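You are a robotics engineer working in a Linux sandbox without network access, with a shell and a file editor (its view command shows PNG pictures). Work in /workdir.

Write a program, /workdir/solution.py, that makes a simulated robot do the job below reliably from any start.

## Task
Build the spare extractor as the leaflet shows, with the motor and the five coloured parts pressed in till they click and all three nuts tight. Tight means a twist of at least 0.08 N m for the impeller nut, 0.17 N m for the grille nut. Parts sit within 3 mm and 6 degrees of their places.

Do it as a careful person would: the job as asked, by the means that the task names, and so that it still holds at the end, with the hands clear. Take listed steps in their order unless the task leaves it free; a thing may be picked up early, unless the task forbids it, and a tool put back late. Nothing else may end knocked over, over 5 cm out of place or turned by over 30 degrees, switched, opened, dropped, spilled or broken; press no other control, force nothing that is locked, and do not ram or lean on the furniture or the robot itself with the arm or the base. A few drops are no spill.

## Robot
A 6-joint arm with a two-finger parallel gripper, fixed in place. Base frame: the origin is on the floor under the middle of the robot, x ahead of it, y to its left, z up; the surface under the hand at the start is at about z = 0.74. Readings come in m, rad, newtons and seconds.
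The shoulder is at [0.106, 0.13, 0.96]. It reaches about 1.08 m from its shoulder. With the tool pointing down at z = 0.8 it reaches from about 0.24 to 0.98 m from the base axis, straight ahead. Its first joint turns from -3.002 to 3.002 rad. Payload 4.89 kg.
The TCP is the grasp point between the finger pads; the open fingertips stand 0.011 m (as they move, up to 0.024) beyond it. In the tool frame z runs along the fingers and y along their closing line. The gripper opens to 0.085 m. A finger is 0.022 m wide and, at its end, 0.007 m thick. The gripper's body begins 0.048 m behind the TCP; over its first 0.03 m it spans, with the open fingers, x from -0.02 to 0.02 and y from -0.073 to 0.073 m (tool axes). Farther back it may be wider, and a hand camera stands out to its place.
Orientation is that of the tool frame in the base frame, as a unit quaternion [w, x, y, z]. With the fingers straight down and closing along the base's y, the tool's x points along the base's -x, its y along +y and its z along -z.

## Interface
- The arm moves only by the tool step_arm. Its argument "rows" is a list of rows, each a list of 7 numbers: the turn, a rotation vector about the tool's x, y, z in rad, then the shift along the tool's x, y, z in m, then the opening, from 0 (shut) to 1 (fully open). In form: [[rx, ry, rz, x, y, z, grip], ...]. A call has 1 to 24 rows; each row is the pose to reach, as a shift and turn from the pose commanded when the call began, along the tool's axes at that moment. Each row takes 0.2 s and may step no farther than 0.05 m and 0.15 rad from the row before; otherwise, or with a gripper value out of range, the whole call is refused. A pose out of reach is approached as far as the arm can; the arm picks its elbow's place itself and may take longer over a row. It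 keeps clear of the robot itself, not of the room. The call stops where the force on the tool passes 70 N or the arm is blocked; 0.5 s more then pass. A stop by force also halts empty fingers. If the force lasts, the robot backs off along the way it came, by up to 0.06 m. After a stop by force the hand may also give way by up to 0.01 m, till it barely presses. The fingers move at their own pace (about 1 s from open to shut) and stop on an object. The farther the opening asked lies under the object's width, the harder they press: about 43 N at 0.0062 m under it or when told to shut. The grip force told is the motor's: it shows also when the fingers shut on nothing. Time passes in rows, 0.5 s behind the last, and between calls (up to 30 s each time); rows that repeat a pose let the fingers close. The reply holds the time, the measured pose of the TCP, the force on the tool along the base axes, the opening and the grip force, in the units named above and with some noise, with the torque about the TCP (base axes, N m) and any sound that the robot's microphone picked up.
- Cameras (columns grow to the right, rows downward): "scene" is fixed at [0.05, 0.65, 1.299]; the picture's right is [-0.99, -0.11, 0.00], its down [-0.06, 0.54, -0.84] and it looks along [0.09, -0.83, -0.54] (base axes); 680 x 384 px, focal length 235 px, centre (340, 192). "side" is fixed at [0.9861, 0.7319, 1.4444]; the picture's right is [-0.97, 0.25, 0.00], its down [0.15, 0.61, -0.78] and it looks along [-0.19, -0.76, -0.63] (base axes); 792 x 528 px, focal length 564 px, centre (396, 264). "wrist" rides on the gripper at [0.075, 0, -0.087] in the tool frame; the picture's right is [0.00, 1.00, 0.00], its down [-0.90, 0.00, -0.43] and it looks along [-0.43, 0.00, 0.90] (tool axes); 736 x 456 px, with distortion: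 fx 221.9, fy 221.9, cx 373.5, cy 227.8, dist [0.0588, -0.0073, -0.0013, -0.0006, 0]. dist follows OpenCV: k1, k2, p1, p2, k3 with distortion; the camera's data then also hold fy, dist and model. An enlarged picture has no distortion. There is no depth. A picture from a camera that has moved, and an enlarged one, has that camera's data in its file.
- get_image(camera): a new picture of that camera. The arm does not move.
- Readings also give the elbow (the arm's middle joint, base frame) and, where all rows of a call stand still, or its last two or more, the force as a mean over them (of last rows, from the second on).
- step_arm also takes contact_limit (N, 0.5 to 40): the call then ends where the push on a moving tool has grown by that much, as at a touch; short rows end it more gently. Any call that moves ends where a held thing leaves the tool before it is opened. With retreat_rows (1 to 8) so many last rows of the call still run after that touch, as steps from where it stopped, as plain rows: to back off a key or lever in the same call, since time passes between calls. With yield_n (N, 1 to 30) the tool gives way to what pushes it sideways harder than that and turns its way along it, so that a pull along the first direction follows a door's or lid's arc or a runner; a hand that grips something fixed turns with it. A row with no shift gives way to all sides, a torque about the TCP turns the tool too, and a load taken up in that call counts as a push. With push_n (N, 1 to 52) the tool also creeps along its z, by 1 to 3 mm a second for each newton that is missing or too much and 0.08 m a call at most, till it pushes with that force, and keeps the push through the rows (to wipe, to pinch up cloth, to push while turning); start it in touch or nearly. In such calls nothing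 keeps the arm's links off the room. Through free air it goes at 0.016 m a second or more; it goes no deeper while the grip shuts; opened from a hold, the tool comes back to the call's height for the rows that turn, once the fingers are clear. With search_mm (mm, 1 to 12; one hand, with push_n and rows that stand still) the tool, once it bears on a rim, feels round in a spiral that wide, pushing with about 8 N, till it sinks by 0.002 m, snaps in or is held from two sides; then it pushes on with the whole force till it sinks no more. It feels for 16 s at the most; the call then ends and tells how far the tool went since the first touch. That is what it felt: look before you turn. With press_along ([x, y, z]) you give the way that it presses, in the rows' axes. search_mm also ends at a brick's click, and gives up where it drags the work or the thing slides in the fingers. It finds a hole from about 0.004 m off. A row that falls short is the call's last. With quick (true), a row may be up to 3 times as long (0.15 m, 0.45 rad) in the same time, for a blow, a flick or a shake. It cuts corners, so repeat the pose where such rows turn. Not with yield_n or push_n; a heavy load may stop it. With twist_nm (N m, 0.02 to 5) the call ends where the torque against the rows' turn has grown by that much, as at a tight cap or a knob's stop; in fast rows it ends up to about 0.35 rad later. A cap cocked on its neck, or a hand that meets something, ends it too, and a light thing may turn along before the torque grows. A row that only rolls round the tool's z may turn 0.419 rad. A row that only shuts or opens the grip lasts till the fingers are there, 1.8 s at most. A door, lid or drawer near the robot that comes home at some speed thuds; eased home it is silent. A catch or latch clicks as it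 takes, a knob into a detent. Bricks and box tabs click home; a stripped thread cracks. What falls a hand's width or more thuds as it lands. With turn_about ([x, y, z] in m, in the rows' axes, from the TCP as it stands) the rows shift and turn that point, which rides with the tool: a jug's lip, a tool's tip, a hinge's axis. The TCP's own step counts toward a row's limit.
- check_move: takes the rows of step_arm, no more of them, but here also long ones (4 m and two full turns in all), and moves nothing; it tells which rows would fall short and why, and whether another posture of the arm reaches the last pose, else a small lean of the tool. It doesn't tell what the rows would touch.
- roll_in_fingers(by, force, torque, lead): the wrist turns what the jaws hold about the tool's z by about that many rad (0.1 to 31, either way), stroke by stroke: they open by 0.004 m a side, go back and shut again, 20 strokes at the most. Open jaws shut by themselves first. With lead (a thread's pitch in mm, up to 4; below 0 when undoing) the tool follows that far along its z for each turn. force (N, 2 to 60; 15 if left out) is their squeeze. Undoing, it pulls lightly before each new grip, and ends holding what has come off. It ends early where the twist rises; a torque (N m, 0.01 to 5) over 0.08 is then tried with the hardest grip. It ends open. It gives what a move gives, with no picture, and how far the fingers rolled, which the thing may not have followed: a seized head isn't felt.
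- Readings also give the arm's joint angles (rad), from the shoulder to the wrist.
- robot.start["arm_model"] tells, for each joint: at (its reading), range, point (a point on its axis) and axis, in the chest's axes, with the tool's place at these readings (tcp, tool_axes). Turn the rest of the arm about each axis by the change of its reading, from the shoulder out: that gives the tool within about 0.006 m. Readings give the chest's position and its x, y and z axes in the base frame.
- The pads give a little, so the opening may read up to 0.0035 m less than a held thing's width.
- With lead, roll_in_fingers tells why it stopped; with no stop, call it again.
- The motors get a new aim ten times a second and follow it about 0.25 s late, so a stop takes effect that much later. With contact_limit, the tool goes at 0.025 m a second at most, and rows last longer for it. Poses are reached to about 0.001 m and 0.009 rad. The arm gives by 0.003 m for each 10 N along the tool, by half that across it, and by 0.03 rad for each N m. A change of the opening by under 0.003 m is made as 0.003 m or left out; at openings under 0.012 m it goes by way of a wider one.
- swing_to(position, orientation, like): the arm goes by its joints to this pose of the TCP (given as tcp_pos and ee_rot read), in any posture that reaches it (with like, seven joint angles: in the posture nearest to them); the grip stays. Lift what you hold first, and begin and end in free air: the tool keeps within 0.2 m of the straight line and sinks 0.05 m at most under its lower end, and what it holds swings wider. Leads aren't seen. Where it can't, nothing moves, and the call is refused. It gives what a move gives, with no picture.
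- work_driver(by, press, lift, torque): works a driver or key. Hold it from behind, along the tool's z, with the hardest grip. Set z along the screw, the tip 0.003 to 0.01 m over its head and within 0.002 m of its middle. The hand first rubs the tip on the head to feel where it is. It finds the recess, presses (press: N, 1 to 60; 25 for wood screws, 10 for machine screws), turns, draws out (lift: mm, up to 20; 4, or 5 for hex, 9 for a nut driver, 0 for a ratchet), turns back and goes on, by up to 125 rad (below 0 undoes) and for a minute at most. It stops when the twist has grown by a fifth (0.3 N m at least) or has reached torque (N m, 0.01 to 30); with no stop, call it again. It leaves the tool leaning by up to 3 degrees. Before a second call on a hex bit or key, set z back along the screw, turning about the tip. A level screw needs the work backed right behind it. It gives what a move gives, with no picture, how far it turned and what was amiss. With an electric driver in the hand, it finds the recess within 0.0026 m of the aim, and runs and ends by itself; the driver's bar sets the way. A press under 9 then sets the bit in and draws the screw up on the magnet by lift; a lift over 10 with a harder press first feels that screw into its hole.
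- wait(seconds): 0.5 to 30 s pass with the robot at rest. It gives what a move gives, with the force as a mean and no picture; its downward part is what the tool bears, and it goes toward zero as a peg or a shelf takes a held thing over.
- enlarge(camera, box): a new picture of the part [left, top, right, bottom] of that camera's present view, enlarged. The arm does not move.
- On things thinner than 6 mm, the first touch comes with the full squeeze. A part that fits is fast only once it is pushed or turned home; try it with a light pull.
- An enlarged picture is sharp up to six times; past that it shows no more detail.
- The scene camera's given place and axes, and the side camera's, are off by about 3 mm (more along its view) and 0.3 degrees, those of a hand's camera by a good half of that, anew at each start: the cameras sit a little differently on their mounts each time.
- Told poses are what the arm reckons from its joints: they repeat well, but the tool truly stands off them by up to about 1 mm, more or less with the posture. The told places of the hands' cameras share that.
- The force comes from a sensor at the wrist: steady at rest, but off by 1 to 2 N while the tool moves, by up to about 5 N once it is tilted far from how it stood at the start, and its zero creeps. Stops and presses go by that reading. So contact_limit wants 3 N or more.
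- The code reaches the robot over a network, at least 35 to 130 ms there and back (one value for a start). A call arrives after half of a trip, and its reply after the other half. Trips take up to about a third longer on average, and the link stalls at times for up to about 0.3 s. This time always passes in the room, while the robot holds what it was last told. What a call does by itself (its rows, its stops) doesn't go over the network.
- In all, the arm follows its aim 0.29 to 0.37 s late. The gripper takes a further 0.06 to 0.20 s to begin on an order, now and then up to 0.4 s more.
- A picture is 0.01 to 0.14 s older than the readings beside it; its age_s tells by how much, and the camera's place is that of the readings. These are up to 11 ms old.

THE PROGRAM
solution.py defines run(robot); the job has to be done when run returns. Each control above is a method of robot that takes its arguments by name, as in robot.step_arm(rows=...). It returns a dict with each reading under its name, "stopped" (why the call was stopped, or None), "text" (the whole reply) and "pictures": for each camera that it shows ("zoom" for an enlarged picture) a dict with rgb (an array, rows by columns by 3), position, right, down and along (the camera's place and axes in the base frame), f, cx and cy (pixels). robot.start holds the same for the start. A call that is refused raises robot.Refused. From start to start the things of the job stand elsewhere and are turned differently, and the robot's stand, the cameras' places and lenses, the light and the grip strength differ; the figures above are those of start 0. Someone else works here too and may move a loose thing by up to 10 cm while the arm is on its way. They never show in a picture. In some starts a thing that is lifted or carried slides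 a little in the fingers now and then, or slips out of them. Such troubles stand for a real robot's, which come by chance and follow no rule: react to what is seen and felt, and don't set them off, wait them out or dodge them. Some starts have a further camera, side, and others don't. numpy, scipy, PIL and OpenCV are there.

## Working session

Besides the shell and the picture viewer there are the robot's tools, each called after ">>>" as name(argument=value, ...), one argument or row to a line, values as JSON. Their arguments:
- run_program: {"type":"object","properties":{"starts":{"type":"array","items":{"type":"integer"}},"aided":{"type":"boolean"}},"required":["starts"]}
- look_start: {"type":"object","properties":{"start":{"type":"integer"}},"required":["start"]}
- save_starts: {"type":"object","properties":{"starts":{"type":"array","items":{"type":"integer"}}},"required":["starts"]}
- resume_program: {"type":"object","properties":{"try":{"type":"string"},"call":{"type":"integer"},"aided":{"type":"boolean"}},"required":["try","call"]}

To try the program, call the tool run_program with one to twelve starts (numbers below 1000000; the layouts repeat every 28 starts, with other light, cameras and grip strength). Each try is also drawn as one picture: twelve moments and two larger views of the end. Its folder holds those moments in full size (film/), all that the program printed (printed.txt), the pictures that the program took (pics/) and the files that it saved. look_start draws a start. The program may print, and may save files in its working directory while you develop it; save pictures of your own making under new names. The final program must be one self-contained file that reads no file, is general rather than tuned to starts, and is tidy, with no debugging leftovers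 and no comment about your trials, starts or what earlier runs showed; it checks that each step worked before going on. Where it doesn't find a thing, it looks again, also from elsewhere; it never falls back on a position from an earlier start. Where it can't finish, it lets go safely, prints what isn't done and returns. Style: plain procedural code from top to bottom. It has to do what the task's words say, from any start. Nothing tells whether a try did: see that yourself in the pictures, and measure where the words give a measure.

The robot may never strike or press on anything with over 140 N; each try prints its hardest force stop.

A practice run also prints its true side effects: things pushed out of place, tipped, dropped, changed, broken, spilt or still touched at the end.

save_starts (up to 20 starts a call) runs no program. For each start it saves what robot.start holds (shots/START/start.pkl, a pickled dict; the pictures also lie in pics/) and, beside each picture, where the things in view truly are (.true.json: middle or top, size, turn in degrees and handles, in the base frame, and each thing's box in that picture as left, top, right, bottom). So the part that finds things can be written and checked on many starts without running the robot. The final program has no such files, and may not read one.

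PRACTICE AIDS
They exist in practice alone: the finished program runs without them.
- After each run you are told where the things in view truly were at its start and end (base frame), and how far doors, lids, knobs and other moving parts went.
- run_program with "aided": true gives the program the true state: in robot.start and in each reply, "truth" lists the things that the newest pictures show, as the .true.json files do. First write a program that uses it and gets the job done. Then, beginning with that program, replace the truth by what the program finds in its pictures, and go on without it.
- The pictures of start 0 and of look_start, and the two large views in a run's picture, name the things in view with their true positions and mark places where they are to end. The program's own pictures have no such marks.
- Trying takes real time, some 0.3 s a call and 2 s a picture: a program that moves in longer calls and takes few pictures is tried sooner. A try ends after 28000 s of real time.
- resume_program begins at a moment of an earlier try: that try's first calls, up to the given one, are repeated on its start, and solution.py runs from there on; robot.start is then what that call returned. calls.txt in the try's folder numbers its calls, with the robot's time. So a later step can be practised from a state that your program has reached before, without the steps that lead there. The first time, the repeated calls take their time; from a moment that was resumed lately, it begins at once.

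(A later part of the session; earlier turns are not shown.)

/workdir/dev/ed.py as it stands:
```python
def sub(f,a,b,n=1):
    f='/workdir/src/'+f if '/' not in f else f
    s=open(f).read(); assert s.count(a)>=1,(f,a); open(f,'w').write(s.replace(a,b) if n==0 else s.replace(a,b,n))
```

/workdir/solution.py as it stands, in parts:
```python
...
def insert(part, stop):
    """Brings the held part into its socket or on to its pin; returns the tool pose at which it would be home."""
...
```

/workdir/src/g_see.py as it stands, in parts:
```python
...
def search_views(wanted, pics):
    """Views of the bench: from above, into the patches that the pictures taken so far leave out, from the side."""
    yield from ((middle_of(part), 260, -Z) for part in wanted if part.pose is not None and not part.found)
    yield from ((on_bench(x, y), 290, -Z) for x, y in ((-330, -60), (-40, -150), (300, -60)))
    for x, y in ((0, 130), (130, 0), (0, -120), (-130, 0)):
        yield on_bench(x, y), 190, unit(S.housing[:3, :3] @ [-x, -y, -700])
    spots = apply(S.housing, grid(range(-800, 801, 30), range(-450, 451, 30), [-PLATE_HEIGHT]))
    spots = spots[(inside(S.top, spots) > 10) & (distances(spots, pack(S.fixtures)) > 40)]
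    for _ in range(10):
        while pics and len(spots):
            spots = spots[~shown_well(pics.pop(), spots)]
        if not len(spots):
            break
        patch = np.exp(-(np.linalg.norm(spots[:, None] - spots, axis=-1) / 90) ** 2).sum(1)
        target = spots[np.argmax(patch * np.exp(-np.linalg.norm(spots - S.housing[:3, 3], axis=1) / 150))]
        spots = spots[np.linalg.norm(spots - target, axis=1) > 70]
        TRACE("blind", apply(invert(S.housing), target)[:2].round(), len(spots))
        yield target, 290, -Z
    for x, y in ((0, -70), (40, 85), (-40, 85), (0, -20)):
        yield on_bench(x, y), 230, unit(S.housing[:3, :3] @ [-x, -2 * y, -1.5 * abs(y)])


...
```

```bash
cd /workdir; python - <<'EOF'
import sys
sys.path.insert(0, 'dev')
from ed import sub
sub('src/g_see.py', '''    for _ in range(10):
        while pics''', '''    for _ in range(14):
        while pics''')
EOF
./final.sh; awk 'length>120' solution.py; cp solution.py final_v2.py; rm -rf src_v6; cp -r src src_v6; python -m pyflakes solution.py 2>&1 | head; cat src/h_plan.py
```

```text
1922 /workdir/solution.py
python3.13: No module named pyflakes


# ---------------------------------------------------------------- planning how to move a part

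def grasps(part, pose, handles, tilts):
    """Tool poses and widths by which a part can be held, the handiest first."""
    options = []
    for point, axis, width, dip in handles:
        centre = apply(pose, point)
        if axis is not None:
            closings = [pose[:3, :3] @ axis]
        elif abs(pose[2, 2]) > 0.7:
            closings = [heading(angle) for angle in np.arange(0, 180, 15) * DEG]
        else:
            closings = [np.cross(pose[:3, 2], Z)]
        for closing, sense, tilt in itertools.product([c for c in closings if abs(c[2]) < 0.3], (1, -1),
                                                      {*tilts, *(-t for t in tilts)}):
            y = sense * unit(closing * [1, 1, 0])
            z = apply(turn(y * tilt * DEG), -Z)
            x = np.cross(y, z)
            if pose[2, 2] < -0.7 and tilt:
                tip = centre + unit(z * [1, 1, 0]) * (min(part.skin.max(0)) - 2.5) - 11 * np.sign(x[2]) * x
            else:
                tip = centre + 11 * np.clip(2 * x[2], -1, 1) * x
                tip[2] = max(S.bench + 2, centre[2] - dip) + 11 * abs(x[2])
            tool = frame(x, y, z, tip - fingertip(width) * z)
            joints, lift = joints_for(tool), 25 * Z + 15 * unit((S.base - tip) * [1, 1, 0])
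            if joints is not None and joints_for(shift(lift) @ tool) is not None:
                askew = np.linalg.norm(point - Z * part.solids[0][2]) + 25 * max(0, -x[2]) + 3 * max(0, -dip)
                options.append((abs(tilt) + askew + 0.1 * width + 2 * abs(joints[5]), tool, width))
    return [option[1:] for option in sorted(options, key=lambda option: option[0])]


def way_out(tool, width, solids, margin, load=None):
    """A free straight shift from a pose to one that is well clear of everything; None if there is none."""
    if load is not None:
        margin = min(margin, clearances(joints_for(tool), width, solids, load)[0] - 0.2)
    inward = math.atan2(*(S.base - tool[:3, 3])[1::-1])
    slanted = [unit(Z + lean * heading(inward + angle * DEG))
               for lean in (0.45, 1.2, 2.5) for angle in (0, 45, -45, 90, -90, 135, -135, 180)]
    for direction in [Z, -tool[:3, 2], *slanted]:
        for length in range(4, 150, 4):
            room = room_at(shift(direction * length) @ tool, width, solids, load)
            if room < max(margin, -0.5):
                break
            if room >= 15 and length * direction[2] >= (30 if load is None else 22):
                return direction * length
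    return None


def station(part, pose, tool, width, gap, margin, lift=0.0):
    """How the hand comes to and leaves a part at this pose, empty and, from lift above it, loaded; or None."""
    opening, above = min(OPEN, width + 2 * gap), shift(Z * lift) @ tool
    S.patience -= 1
    if joints_for(tool) is None or joints_for(above) is None:
        return None
    if any(distance < 20 and angle < 0.2 for distance, angle in (gap_between(tool, other) for other in S.shunned)):
        return None
    others, with_part = obstacles(part), obstacles(part, more=[(pose, part.solids)])
    if (min(room_at(at, w, others) for at in (tool, above) for w in (width, opening)) < margin
            or room_at(tool, opening, with_part) < min(margin, 1)):
        return None
    empty = way_out(tool, opening, with_part, min(margin, 1))
    if empty is None:
        return None
    loaded = way_out(above, width, others, margin, apply(invert(above) @ shift(Z * lift) @ pose, part.skin))
    if loaded is None:
        return None
    return SimpleNamespace(pose=pose, tool=tool, width=width, opening=opening, empty=empty, loaded=loaded, seat=None)


def by_effort(poses, in_hand, tool):
    """Those poses of a held part that the arm reaches, the ones that take least turning from a tool pose first."""
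    options, joints = [], joints_for(tool)
    for pose in poses:
        there = joints_for(pose @ invert(in_hand))
        if there is not None:
            turning = abs(there - (S.joints if joints is None else joints)).sum()
            options.append((turning + 1.5 * abs(there[5]), pose))
    return [pose for _, pose in sorted(options, key=lambda option: option[0])]


def seat_station(part, tool, in_hand, width):
    """Where a part that is held so can be set into the housing; None if it can't."""
    if part.clicks and min(apply(invert(in_hand), grid((-11, 11), [0], [fingertip(width)]))[:, 2]) < part.entry + 2:
        return None
    for seat in part.seats:
        if any(other.seat == seat and other.look == part.look for other in S.parts):
            continue
        yaws = np.arange(0, 360, 15 if part.round else 180) * DEG
        poses = [S.housing @ shift(seat) @ turn(Z * yaw) for yaw in yaws]
        for pose in by_effort(poses, in_hand, tool):
            if joints_for(shift(unit((pose[:3, 3] - S.base) * [1, 1, 0]) * 8) @ pose @ invert(in_hand)) is not None:
                stop = station(part, pose, pose @ invert(in_hand), width, 4, 1.8, part.entry + 4)
                if stop:
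                    stop.seat = seat
                    return stop
    return None


def free_spots(part, near):
    """Open places on the bench within easy reach."""
    line = np.arange(-960, 961, 20.0)
    points = grid(line, line, [0]) + [*S.base[:2], S.bench + 15]
    radius = np.linalg.norm((points - S.base)[:, :2], axis=1)
    useful = (radius > 400) & (radius < 960) & (inside(S.top, points) > 50 + 0.5 * part.radius)
    points, radius = points[useful], radius[useful]
    room = distances(points, obstacles(part)) - 0.75 * part.radius
    cost = (0.08 * np.linalg.norm(points - near, axis=1) + 0.3 * np.maximum(0, abs(radius - 600) - 80)
            + 0.5 * np.maximum(0, 260 - inside(S.room, points)) - np.minimum(room, 90))
    cost[room < 18] = np.inf
    spots = []
    while len(spots) < 7 and len(cost) and cost.min() < np.inf:
        spots.append(points[cost.argmin()])
        cost[np.linalg.norm(points - spots[-1], axis=1) < 60] = np.inf
    return spots


def bench_stations(part, tool, in_hand, width, spots, up):
    """Where a part that is held so can be set down with its top upwards (1), sideways (0) or downwards (-1)."""
    pose, others = tool @ in_hand, obstacles(part)
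    for angle in (0, math.pi / 2, -math.pi / 2):
        turned = turn(unit(tool[:3, 1] * [1, 1, 0]) * angle) @ pose
        steepest = turned[:3, np.argmax(abs(turned[2, :3]))]
        if up or not part.round:
            level = np.cross(steepest * np.sign(steepest[2]), Z)
        else:
            level = np.cross(turned[:3, 2], turned[:3, 2] * [1, 1, 0])
        turned = turn(unit(level) * math.asin(min(1.0, np.linalg.norm(level)))) @ turned
        there, hand = resting(part, turned, Z) @ invert(in_hand), hand_spheres(width)
        lowest = min(apply(there, hand[:, :3])[:, 2] - hand[:, 3])
        if abs(turned[2, 2] - up) > 0.1 or there[2, 2] > -0.45 or lowest < S.bench + 1.2:
            continue
        for spot in spots:
            poses = [resting(part, turn(Z * yaw) @ turned, spot) for yaw in np.arange(0, 360, 30) * DEG]
            for goal in by_effort(poses, in_hand, tool):
                skin = apply(goal, part.skin)
                free = S.patience > 0 and min(inside(S.top, skin).min(), distances(skin, others).min()) > 12
                stop = free and station(part, goal, goal @ invert(in_hand), width, 7, 6)
                if stop:
                    yield stop


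def plan_move(part, pose, gap, margin, relocate=False):
    """A grasp and a goal that bring a part nearer to its seat; None if there are none with this much room.

    An upright part goes to its seat, a lying one is stood up and one that is upside down is laid down.
    With relocate the part is only carried to a place from which that can be done.
    """
    up = round(pose[2, 2])
    if relocate:
        tilts = (0, 5, 10, 15, 20, 25, 32, 38, 42, 45, 48, 52, 57)
    elif up < 1:
        tilts = (45, 50)
    else:
        tilts = (0,) if part.torque else (0, 12, 20, 28)
    spots = free_spots(part, pose[:3, 3]) if relocate or up < 1 else []
    others = obstacles(part)
    for tool, width in grasps(part, pose, part.handles + part.tips * relocate, tilts):
        if S.patience <= 0 or room_at(tool, width + 2 * gap, others) < margin:
            continue
        in_hand = invert(tool) @ pose
        if up == 1 and not relocate:
            goals = filter(None, [seat_station(part, tool, in_hand, width)])
        else:
            goals = bench_stations(part, tool, in_hand, width, spots, up if relocate else up + 1)
        start = None
        for goal in itertools.islice(goals, 6):
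            start = start or station(part, pose, tool, width, gap, margin)
            if not start:
                break
            if goal.seat or plan_move(part, goal.pose, *ROOMS[0]):
                return start, goal
    return None


def choose_move(part):
    """The roomiest way to bring a part on from where it is, or else to carry off a neighbour that is in the way."""
    loose = [other for other in S.parts if other.found and other.seat is None and other is not part]
    body = pack([(part.pose, part.solids)])
    neighbours = [other for other in loose if distances(apply(other.pose, other.skin), body).min() < 35]
    for mover in [part, *neighbours]:
        for (gap, margin), relocate in itertools.product(ROOMS, (False, True) if mover is part else (True,)):
            S.patience = 400
            move = plan_move(mover, mover.pose, gap, margin, relocate)
            if move:
                return mover, *move
    S.shunned = []
    return None


def pressing_poses(point, opening):
    """Free tool poses whose fingertips rest on a point, the most upright first."""
    solids, options = obstacles(), []
    for azimuth, tilt in itertools.product(np.arange(0, 360, 15) * DEG, (0, 8, 16, 24, 35, 45)):
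        tool = pointing_down(azimuth) @ turn(Y * tilt * DEG)
        tool[:3, 3] = point - apply(tool, [-11 * np.sign(tool[2, 0].round(2)), 0, fingertip(opening)])
        joints = joints_for(shift(Z * 35) @ tool)
        if joints is not None and joints[2] > 0.25:
            options.append((tilt + abs(joints - S.joints).sum(), tool))
    for _, tool in sorted(options, key=lambda option: option[0]):
        if min(room_at(shift(Z * lift) @ tool, opening, solids) for lift in (12, 25)) > 3:
            yield tool


def drags(part):
    """Tool poses on the middle or the front of a part's top, each with a free way along which it can be drawn."""
    body, others = pack([(part.pose, part.solids[:1])]), obstacles(part)
    skin = apply(part.pose, skin_of(part.solids[:1]))
    top, inset = np.r_[apply(part.pose, Z * part.solids[0][2])[:2], skin[:, 2].max()], 2 + 0.08 * part.radius
    inward, central = math.atan2(*(S.base - top)[1::-1]), list(pressing_poses(top, 0))
    for angle in sorted(range(-165, 181, 15), key=abs):
        direction, front = heading(inward + angle * DEG), top
        if part.round and abs(part.pose[2, 2]) < 0.5 and abs(direction @ part.pose[:3, 2]) < 0.98:
            continue
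        while distances((front - inset * Z)[None], body)[0] < -0.9 * inset:
            front = front + direction
        tools = central + list(pressing_poses(front, 0))
        for way in np.outer((70, 40, 100, 130), direction):
            passed = np.vstack([skin + share * way for share in np.linspace(0.2, 1, 5)])
            room = min(distances(passed, others).min(), inside(S.top, passed).min())
            for tool in tools if room >= min(8, distances(skin, others).min() - 1) else []:
                if all(room_at(shift(share * way) @ tool, 0, others) > 1.5 for share in np.linspace(0, 1, 8)):
                    yield tool, way
                    break


def plan_drag(part):
    """A drag that ends where the part can be grasped, or else one that brings it nearer."""
    nearer = None
    for tool, way in drags(part):
        S.patience, nearer = 150, nearer or (tool, way)
        if plan_move(part, shift(0.8 * way) @ part.pose, *ROOMS[0], relocate=True):
            return tool, way
    if nearer is None:
        raise Trouble(f"there is no room to take the {part.name}")
    return nearer
```

```bash
cd /workdir; cat src/i_do.py; sed -n 80,140p src/f_parts.py
```

```text
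# ---------------------------------------------------------------- taking and setting down

def held_pose(part):
    return S.tool @ part.in_hand


def height_over(tool):
    return S.tool[2, 3] - tool[2, 3]


def back_off():
    """Goes back the way that leads into free air."""
    while S.retreat:
        follow(straight(S.retreat[0], 12))
        S.retreat.pop(0)


def ease_off():
    """Draws the tool's aim back till it barely presses."""
    for _ in range(4):
        excess = S.force - S.unloaded
        excess[2] = max(0, excess[2] - 2)
        if np.linalg.norm(excess) < 2.5:
            break
        send([shift(excess * [0.08, 0.08, 0.33]) @ S.tool] * 3)


def lower(tool, force=4):
    """Goes straight down by touch to the level of a tool pose; returns how far above it something was met."""
    touch_down(shift(-(height_over(tool) + 3) * Z) @ S.tool, force)
    return height_over(tool)


def check_grip(part, width):
    if not -3.8 < S.width - width < 1.5:
        raise Trouble(f"the {part.name} is not between the fingers")


def take_hold(part, stop, tool):
    """Goes down from above a part to this tool pose and shuts the jaws on it."""
    S.retreat, S.release, S.unloaded = [shift(stop.empty) @ tool], stop.opening, S.force
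    if touch_down(shift(unit(stop.empty) * 2) @ tool, 8, 4):
        raise Trouble(f"the hand met something on its way to the {part.name}")
    settle(tool)
    set_opening(stop.width - 7)
    follow([S.tool])
    TRACE("grip", part.name, S.width, stop.width, S.force)
    check_grip(part, stop.width)


def pick(part, stop):
    """Takes a part by a planned grasp, after a last look from just above it."""
    travel(shift(stop.empty) @ stop.tool, stop.opening)
    settle(shift(stop.empty) @ stop.tool)
    pic = close_picture(middle_of(part), 1.3 * part.radius + 6)
    fit = fit_part(part, pic, part.pose, (3, 1.5, 1), found_solids(part), (2, 2, 0.3, 0, 0, 0.05))
    grip = apply(invert(part.pose) @ stop.tool, Z * fingertip(stop.width))
    offset = (apply(fit.pose, grip) - apply(part.pose, grip)) * [1, 1, 0]
    TRACE("hover", part.name, part, pic, fit, offset)
    if fit.seen > 0.25 and (fit.likeness < 0.5 or fit.quality < 0.4 * part.bar or np.linalg.norm(offset) > 4):
        raise Trouble(f"the {part.name} has moved")
    tool = shift(offset) @ stop.tool
    take_hold(part, stop, tool)
    part.in_hand, S.held, S.grip = invert(stop.tool) @ stop.pose, part, S.width
    S.retreat = [shift(stop.loaded) @ tool]
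    back_off()
    check_grip(part, stop.width)


def see_in_hand(part):
    """Measures how a part sits between the fingers; it counts as slid or tipped only if that fits far better."""
    pose = held_pose(part)
    pic = close_picture(apply(pose, part.middle), 1.2 * part.radius + 4)
    screens, axes = obstacles(), S.tool[:3, :3]
    firm = fit_part(part, pic, pose, (2, 1, 0.7), screens, (0.8, 0.6, 0.15, 0.004, 0.012, 0.012), axes)
    slides = [fit_part(part, pic, lowered, (2, 1, 0.7), screens, (1.5, 0.6, 1.5, 0.004, 0.012, 0.012), axes)
              for lowered in (shift(-drop * Z) @ pose for drop in (2.5, 5, 7.5, 10))]
    slid = min(slides, key=lambda fit: fit.misfit)
    fit = slid if slid.misfit < 0.65 * firm.misfit - 30 else firm
    tipped = fit_part(part, pic, fit.pose, (6, 3, 1.5, 0.7), screens, (4, 0.6, 4, 0.004, 0.2, 0.012), axes)
    if (gap_between(tipped.pose, pose)[1] > 8 * DEG or fit.support < 0.45) and tipped.misfit < 0.5 * fit.misfit - 20:
        fit = tipped
    TRACE("inhand", part.name, part, pic, fit, (apply(fit.pose, part.middle) - apply(pose, part.middle)) @ axes, round(firm.misfit), round(slid.misfit), round(tipped.misfit), "firm" if fit is firm else "SLID" if fit is slid else "TIPPED")
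    if fit.support > 0.3:
        part.in_hand = invert(S.tool) @ fit.pose


def let_go(stop):
    """Eases the push, opens the jaws and draws the hand back."""
    ease_off()
    S.held, S.retreat, S.release = None, [shift(stop.empty) @ S.tool], stop.opening
    set_opening(stop.opening)
    back_off()


def set_down(part, stop):
    """Sets the held part down on the bench."""
    travel(shift(stop.loaded) @ stop.tool)
    check_grip(part, stop.width)
    see_in_hand(part)
    tool = stop.pose @ invert(part.in_hand)
    if room_at(tool, S.width, obstacles(), floor=0.3) < 1:
        tool = stop.tool
    S.retreat, S.release = [shift(stop.loaded) @ tool], stop.opening
    follow(straight(S.retreat[0]))
    if not touch_down(shift(6 * Z) @ tool, 6, 4):
        settle(shift(6 * Z) @ tool)
    S.unloaded = S.force
    height = lower(tool)
    TRACE("setdown", part.name, height)
    if height > 8:
        raise Trouble(f"the {part.name} met something above the bench")
    part.pose, part.found = resting(part, stop.pose, apply(held_pose(part), part.middle)), True
    let_go(stop)


def set_fingertips(tool, opening):
    """Comes down from above a tool pose till the fingertips touch."""
    travel(shift(Z * 35) @ tool, opening)
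    S.retreat, S.release, S.unloaded = [shift(Z * 35) @ tool], opening, S.force
    if not touch_down(shift(Z * 11) @ tool, 6, 4):
        settle(shift(Z * 11) @ tool)
        S.unloaded = S.force
        lower(tool)


def push(force, path, **options):
    """Presses straight down while the tool goes through these poses."""
    send(path, push_n=force, press_along=[float(v) for v in -S.tool[2, :3]], **options)
    TRACE("push", force, S.tool[:3, 3] - S.housing[:3, 3], S.force)


def drag(part):
    """Draws a part that can't be grasped where it lies over the bench, with the fingertips pressed on its top."""
    tool, way = plan_drag(part)
    set_fingertips(tool, 0)
    TRACE("drag", part.name, way, height_over(tool))
    if abs(height_over(tool)) > 2.8:
        raise Trouble(f"the {part.name} is not under the fingertips")
    push(10, [S.tool] * 6)
    push(10, straight(shift(way) @ S.tool, 6))
    part.pose, S.retreat = shift((S.tool - tool)[:3, 3] * [1, 1, 0]) @ part.pose, [shift(Z * 35) @ S.tool]
    ease_off()
    back_off()


# ---------------------------------------------------------------- building in

def press(part, most, tool):
    """Presses ever harder, and without straying sideways, till a part is home; returns the height left."""
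    start = S.tool[:3, 3]
    for force in (10, 18, 25, 32, 39, 46, 52):
        home = (S.clicked and height_over(tool) < 1.8) if part.clicks else height_over(tool) < 0.8
        if home or force > most or (force > 25 and height_over(tool) > SOCKET_HEIGHT - 1.2):
            break
        stray = S.tool[:3, 3] - start - 0.1 * (S.force - S.unloaded)
        push(force, [shift(-stray * [1, 1, 0]) @ S.tool] * 6)
    return height_over(tool)


def seat_in_view(part, stop):
    """The pose of a part's seat as the hand camera sees the housing from here."""
    radius = 105 if part.seats[0][:2] == (0, 0) or part.torque else 45
    pic = close_picture(apply(S.housing, [*stop.seat[:2], 0]), radius)
    screens = [(held_pose(part), part.solids)]
    fit = fit_housing([pic], S.housing, (2, 1, 0.7), (1, 1, 0.15, 0, 0, 0.002), more=screens)
    pose = fit.pose @ invert(S.housing) @ stop.pose
    TRACE("seat", part.name, f"sup {fit.support:.2f} share {fit.share:.2f}", pose[:3, 3] - stop.pose[:3, 3])
    return pose if fit.support > 0.4 else stop.pose


def feel_in(part, tool):
    """Lowers the held part and feels round for the hole wherever it catches; returns the height left.

    Only a part that is well in and binds is pushed harder.
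    """
    height, stalls = lower(tool), 0
    TRACE("touch", part.name, height)
    while height > part.snug and stalls < (3 if height < part.entry - 14 else 1):
        push(8 + 7 * stalls, [S.tool] * 6, search_mm=4)
        send([turn_about(apply(held_pose(part), part.middle), rotation_of(tool @ invert(S.tool))) @ S.tool] * 3)
        ease_off()
        before, height = height, lower(tool, 7)
        stalls += height > before - 1.5
        TRACE("feel", part.name, height, S.tool[:2, 3] - tool[:2, 3], rotation_of(tool @ invert(S.tool)) / DEG, S.force)
    return height


def hook_in(part, tool):
    """Dips the held side of the ring into the collar, draws it to the wall and lets the far side down."""
    seat = tool @ part.in_hand
    out = unit((tool - seat)[:3, 3] * [1, 1, 0])
    lean, foot = np.cross(Z, out) * 4.5 * DEG, seat[:3, 3] + 52 * out
    leaning = turn_about(foot, lean) @ tool
    follow(straight(shift((part.entry + 3) * Z - 1.5 * out) @ leaning))
    touch_down(shift(3.5 * Z - 1.5 * out) @ leaning)
    TRACE("hook1", height_over(leaning), S.force)
    touch_down(shift(3 * out) @ S.tool, 3)
    TRACE("hook2", (S.tool - leaning)[:3, 3] @ out, S.force)
    lower(leaning, 6)
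    TRACE("hook3", height_over(leaning), S.force)
    ease_off()
    touch_down(turn_about(apply(S.tool @ invert(leaning), foot), -lean) @ S.tool, 6, 0.5)
    part.top = apply(invert(seat), seat[:3, 3] - 50.5 * out + 28 * Z)
    return lower(tool)


def insert(part, stop):
    """Brings the held part into its socket or on to its pin; returns the tool pose at which it would be home."""
    travel(shift(stop.loaded + Z * (part.entry + 4)) @ stop.tool)
    check_grip(part, stop.width)
    see_in_hand(part)
    above = shift(Z * (part.entry + 4))
    tool = stop.pose @ invert(part.in_hand)
    if room_at(tool, stop.opening, obstacles()) < 0.3 or joints_for(shift(stop.loaded) @ above @ tool) is None:
        raise Trouble(f"the {part.name} has slid too far in the fingers")
    follow(straight(shift(stop.loaded) @ above @ tool))
    S.retreat, S.release = [above @ tool, shift(stop.loaded) @ above @ tool], stop.opening
    follow(straight(shift(unit(stop.loaded) * 8) @ above @ tool, 12))
    seat = stop.pose if "grille" in part.name else seat_in_view(part, stop)
    for x, y in ((0, 0), (0, 0), (1.2, 0), (-1.2, 0), (0, 1.2), (0, -1.2), (2.5, 0), (-2.5, 0)):
        check_grip(part, stop.width)
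        see_in_hand(part)
        tool = shift(S.tool[:3, :2] @ [x, y] * [1, 1, 0]) @ seat @ invert(part.in_hand)
        settle(above @ tool, part.in_hand[:3, 3])
        S.unloaded = S.force
        if part.ends:
            lower(tool)
            TRACE("touch", part.name, height_over(tool))
            height = press(part, 18, tool)
        else:
            height = (hook_in if part.look == "grey" else feel_in)(part, tool)
        ease_off()
        TRACE("insert", part.name, x, y, height, S.tool[:2, 3] - tool[:2, 3], S.force)
        if S.clicked or height < part.snug:
            return shift((S.tool - tool)[:3, 3] * [1, 1, 0]) @ tool
        follow(straight(shift(Z * max(4, part.entry + 4 - height)) @ S.tool, 5))
    raise Trouble(f"the {part.name} did not go in")


def screw_home(part, tool):
    """Turns a nut that stands on its thread till it is tight; tool is the hand's pose when it is home."""
    height, stops = height_over(tool), 0
    for _ in range(9):
        reply = note(S.robot.roll_in_fingers(by=25, force=15, torque=part.torque, lead=PITCH))
        S.opening = S.width
        rolled = float(re.search(r"fingers rolled: ([-\d.]+)", reply["text"]).group(1))
        height = max(0.3, height - PITCH * rolled / (2 * math.pi))
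        TRACE("roll", part.name, rolled, height, S.tool[:3, 3] - tool[:3, 3], reply["stopped"])
        stops = stops + 1 if "torque asked for" in (reply["stopped"] or "") else 0
        part.tight = stops > 1 and rolled < 0.6
        if part.tight:
            break
        settle(shift(Z * height) @ tool)


def build_in(part, stop):
    """Sets the held part into the housing, screws it down if it is a nut, and lets go of it."""
    S.clicked = False
    stop.tool = insert(part, stop)
    part.pose, part.seat, part.stop, part.tight, S.held = stop.tool @ part.in_hand, stop.seat, stop, False, None
    if part.torque:
        screw_home(part, stop.tool)
    let_go(stop)


def feel_top(part):
    """Sets the fingertips on a part's top and presses it down; returns how far it is from home."""
    tool = next(pressing_poses(apply(part.pose, part.top), part.straddle), None)
    if tool is None:
        raise Trouble(f"there is no room to press the {part.name}")
    set_fingertips(tool, part.straddle)
    TRACE("top", part.name, height_over(tool), S.clicked)
    height = press(part, part.force if height_over(tool) > -2.5 else 0, tool)
    ease_off()
    back_off()
    TRACE("pressed", part.name, height, S.clicked)
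    return height


def take_back(part, height):
    """Takes a part that stands this far above its seat out of the housing again."""
    stop = part.stop
    tool = shift(Z * height) @ stop.tool
    travel(shift(stop.empty) @ tool, stop.opening)
    take_hold(part, stop, tool)
    for _ in range(5 if part.torque else 0):
        note(S.robot.roll_in_fingers(by=-25, force=30, lead=-PITCH))
        TRACE("unroll", S.width, height_over(tool))
        if S.width < stop.width + 1:
            break
    set_opening(stop.width - 7)
    follow(straight(shift(Z * max(part.entry + 4, height + 4)) @ stop.tool, 4))
    check_grip(part, stop.width)
    part.seat, S.held, S.grip, S.retreat = None, part, S.width, [shift(stop.loaded) @ S.tool]


def make_sure(part):
    """Checks by touch that a part is down and fast; if it is not, it is taken out again."""
    height = feel_top(part)
    if height < -2.5:
        part.seat, part.found, part.evidence = None, False, 0.0
        raise Trouble(f"the {part.name} is not in its seat")
    if height > 1.8 or part.clicks and not S.clicked or part.torque and not part.tight:
        take_back(part, 0 if part.look == "grey" else max(0, height))
        if part.ends and height <= 1.8:
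            part.in_hand, part.evidence = end_for_end(part, part.in_hand), 1.4
        raise Trouble(f"the {part.name} did not go home")
    rims = [(face, height, 0), (2.9, height, 0), (r - 3, 0, 0), (2.9, 0, 0)]
    core = [circle(r - 4.5, height - 1, 12), circle(r - 5.5, 1, 12)] + [circle(r - 1, z, 24) for z in (5, 7.5, 10)]
    return new_part(name, look, hulls, [solid(0, height, r)], handles, seats, entry, torque=torque, fallen=fallen,
                    rims=rims, core=np.vstack(core), rests=[X, 2 * X], bar=0.5, snug=min(entry - 1.5, 9),
                    straddle=17, force=0)


def parts_in_order():
    """The loose parts, in the leaflet's order."""
    motor = new_part("motor", "metal",
                     [lathe((18, 0), (19.85, 2), (19.85, 42.7), (19, 43.7)), lathe((2.6, 46), (2.6, 71), (2.2, 80))],
                     [solid(0, 44, 20), solid(44, 80, 3)],
                     [(Z * z, None, 40, 9) for z in (12, 22, 28, 38)] + [(Z * 22, Z, 44, -7.5)],
                     [(0, 0, -39)], 26, bands=[(19.85, 12.2), (19.85, 31.9)], rims=[(19, 44, 0), (6.2, 45, 0)],
                     tips=[(Z * z, None, 40, 9) for z in (3, 41)], patch=22 * Z, rests=[X],
                     clicks=True, bar=0.3, snug=3.5, straddle=17, force=52)
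    ring = new_part("inlet ring", "grey", [lathe((51.7, 0), (51.7, 27.6))], [solid(0, 28, 52, bore=49)],
                    [(50.5 * heading(a) + 22 * Z, heading(a), 4.5, 8) for a in np.arange(0, 360, 30) * DEG],
                    [(0, 0, 0)], 7, rims=[(51.5, 28, 0), (48.3, 28, 0)], snug=4.5)
    impeller = new_part("impeller", "teal", [], [solid(0, 24.5, 18), solid(1, 12.5, 43)],
                        [(Z * 21, None, 36, 6)], [(0, 0, 7)], 34, rims=[(18, 24, 0), (3.3, 25, 0)],
                        core=circle(12, 24, 12), snug=4.5, straddle=17, force=32)
    grille = new_part("grille", "white", [block(95, 95, 33, 0.5)], [solid(0, 33, 95, 95), solid(33, 53, 24)],
                      [(Z * 44, None, 48, 9)], [(0, 0, 0)], 18, round=False, top=53 * Z,
                      rims=[(3.5, 33, -STUD_X), (3.5, 33, STUD_X)])
    studs = [(-STUD_X, 0, 33), (STUD_X, 0, 33)]
    return [box_part("terminal block", "orange", SOCKETS[0]), box_part("humidity sensor", "green", SOCKETS[1]),
            box_part("timer", "blue", SOCKETS[2]), can_part("pilot lamp", "red", SOCKETS[3]),
            can_part("capacitor", "yellow", SOCKETS[4]), motor, ring, impeller,
            nut_part("impeller nut", "black", 13, 12.25, 13, [(0, 0, 32)], 9, 0.13), grille,
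            nut_part("first grille nut", "metal", 12, 11, 14, studs, 14, 0.24),
            nut_part("second grille nut", "metal", 12, 11, 14, studs, 14, 0.24)]


def resting(part, rotation, place):
    """The pose of a part that rests on the bench, turned so, with its middle over this place."""
    pose = rotation.copy()
    pose[:3, 3] = 0
    lowest = min(apply(pose, np.vstack([*part.hulls, part.skin]))[:, 2])
    middle = apply(pose, part.middle)
    pose[:3, 3] = [place[0] - middle[0], place[1] - middle[1], S.bench - lowest]
    return pose


def middle_of(part):
    return apply(part.pose, part.middle)


def core_at(part, pose):
    """The points that must show a part's colour; a nut shows it only uppermost."""
    core = apply(pose, part.core)
    return core[core[:, 2] > core[:, 2].max() - 1.5] if part.torque else core


def patch_at(part, pose):
    """The middle of what shows of a part."""
    return apply(pose, part.patch) if part.hulls or not part.torque else core_at(part, pose).mean(0)


def end_for_end(part, pose):
    return pose @ turn_about(part.middle, X * math.pi)
```

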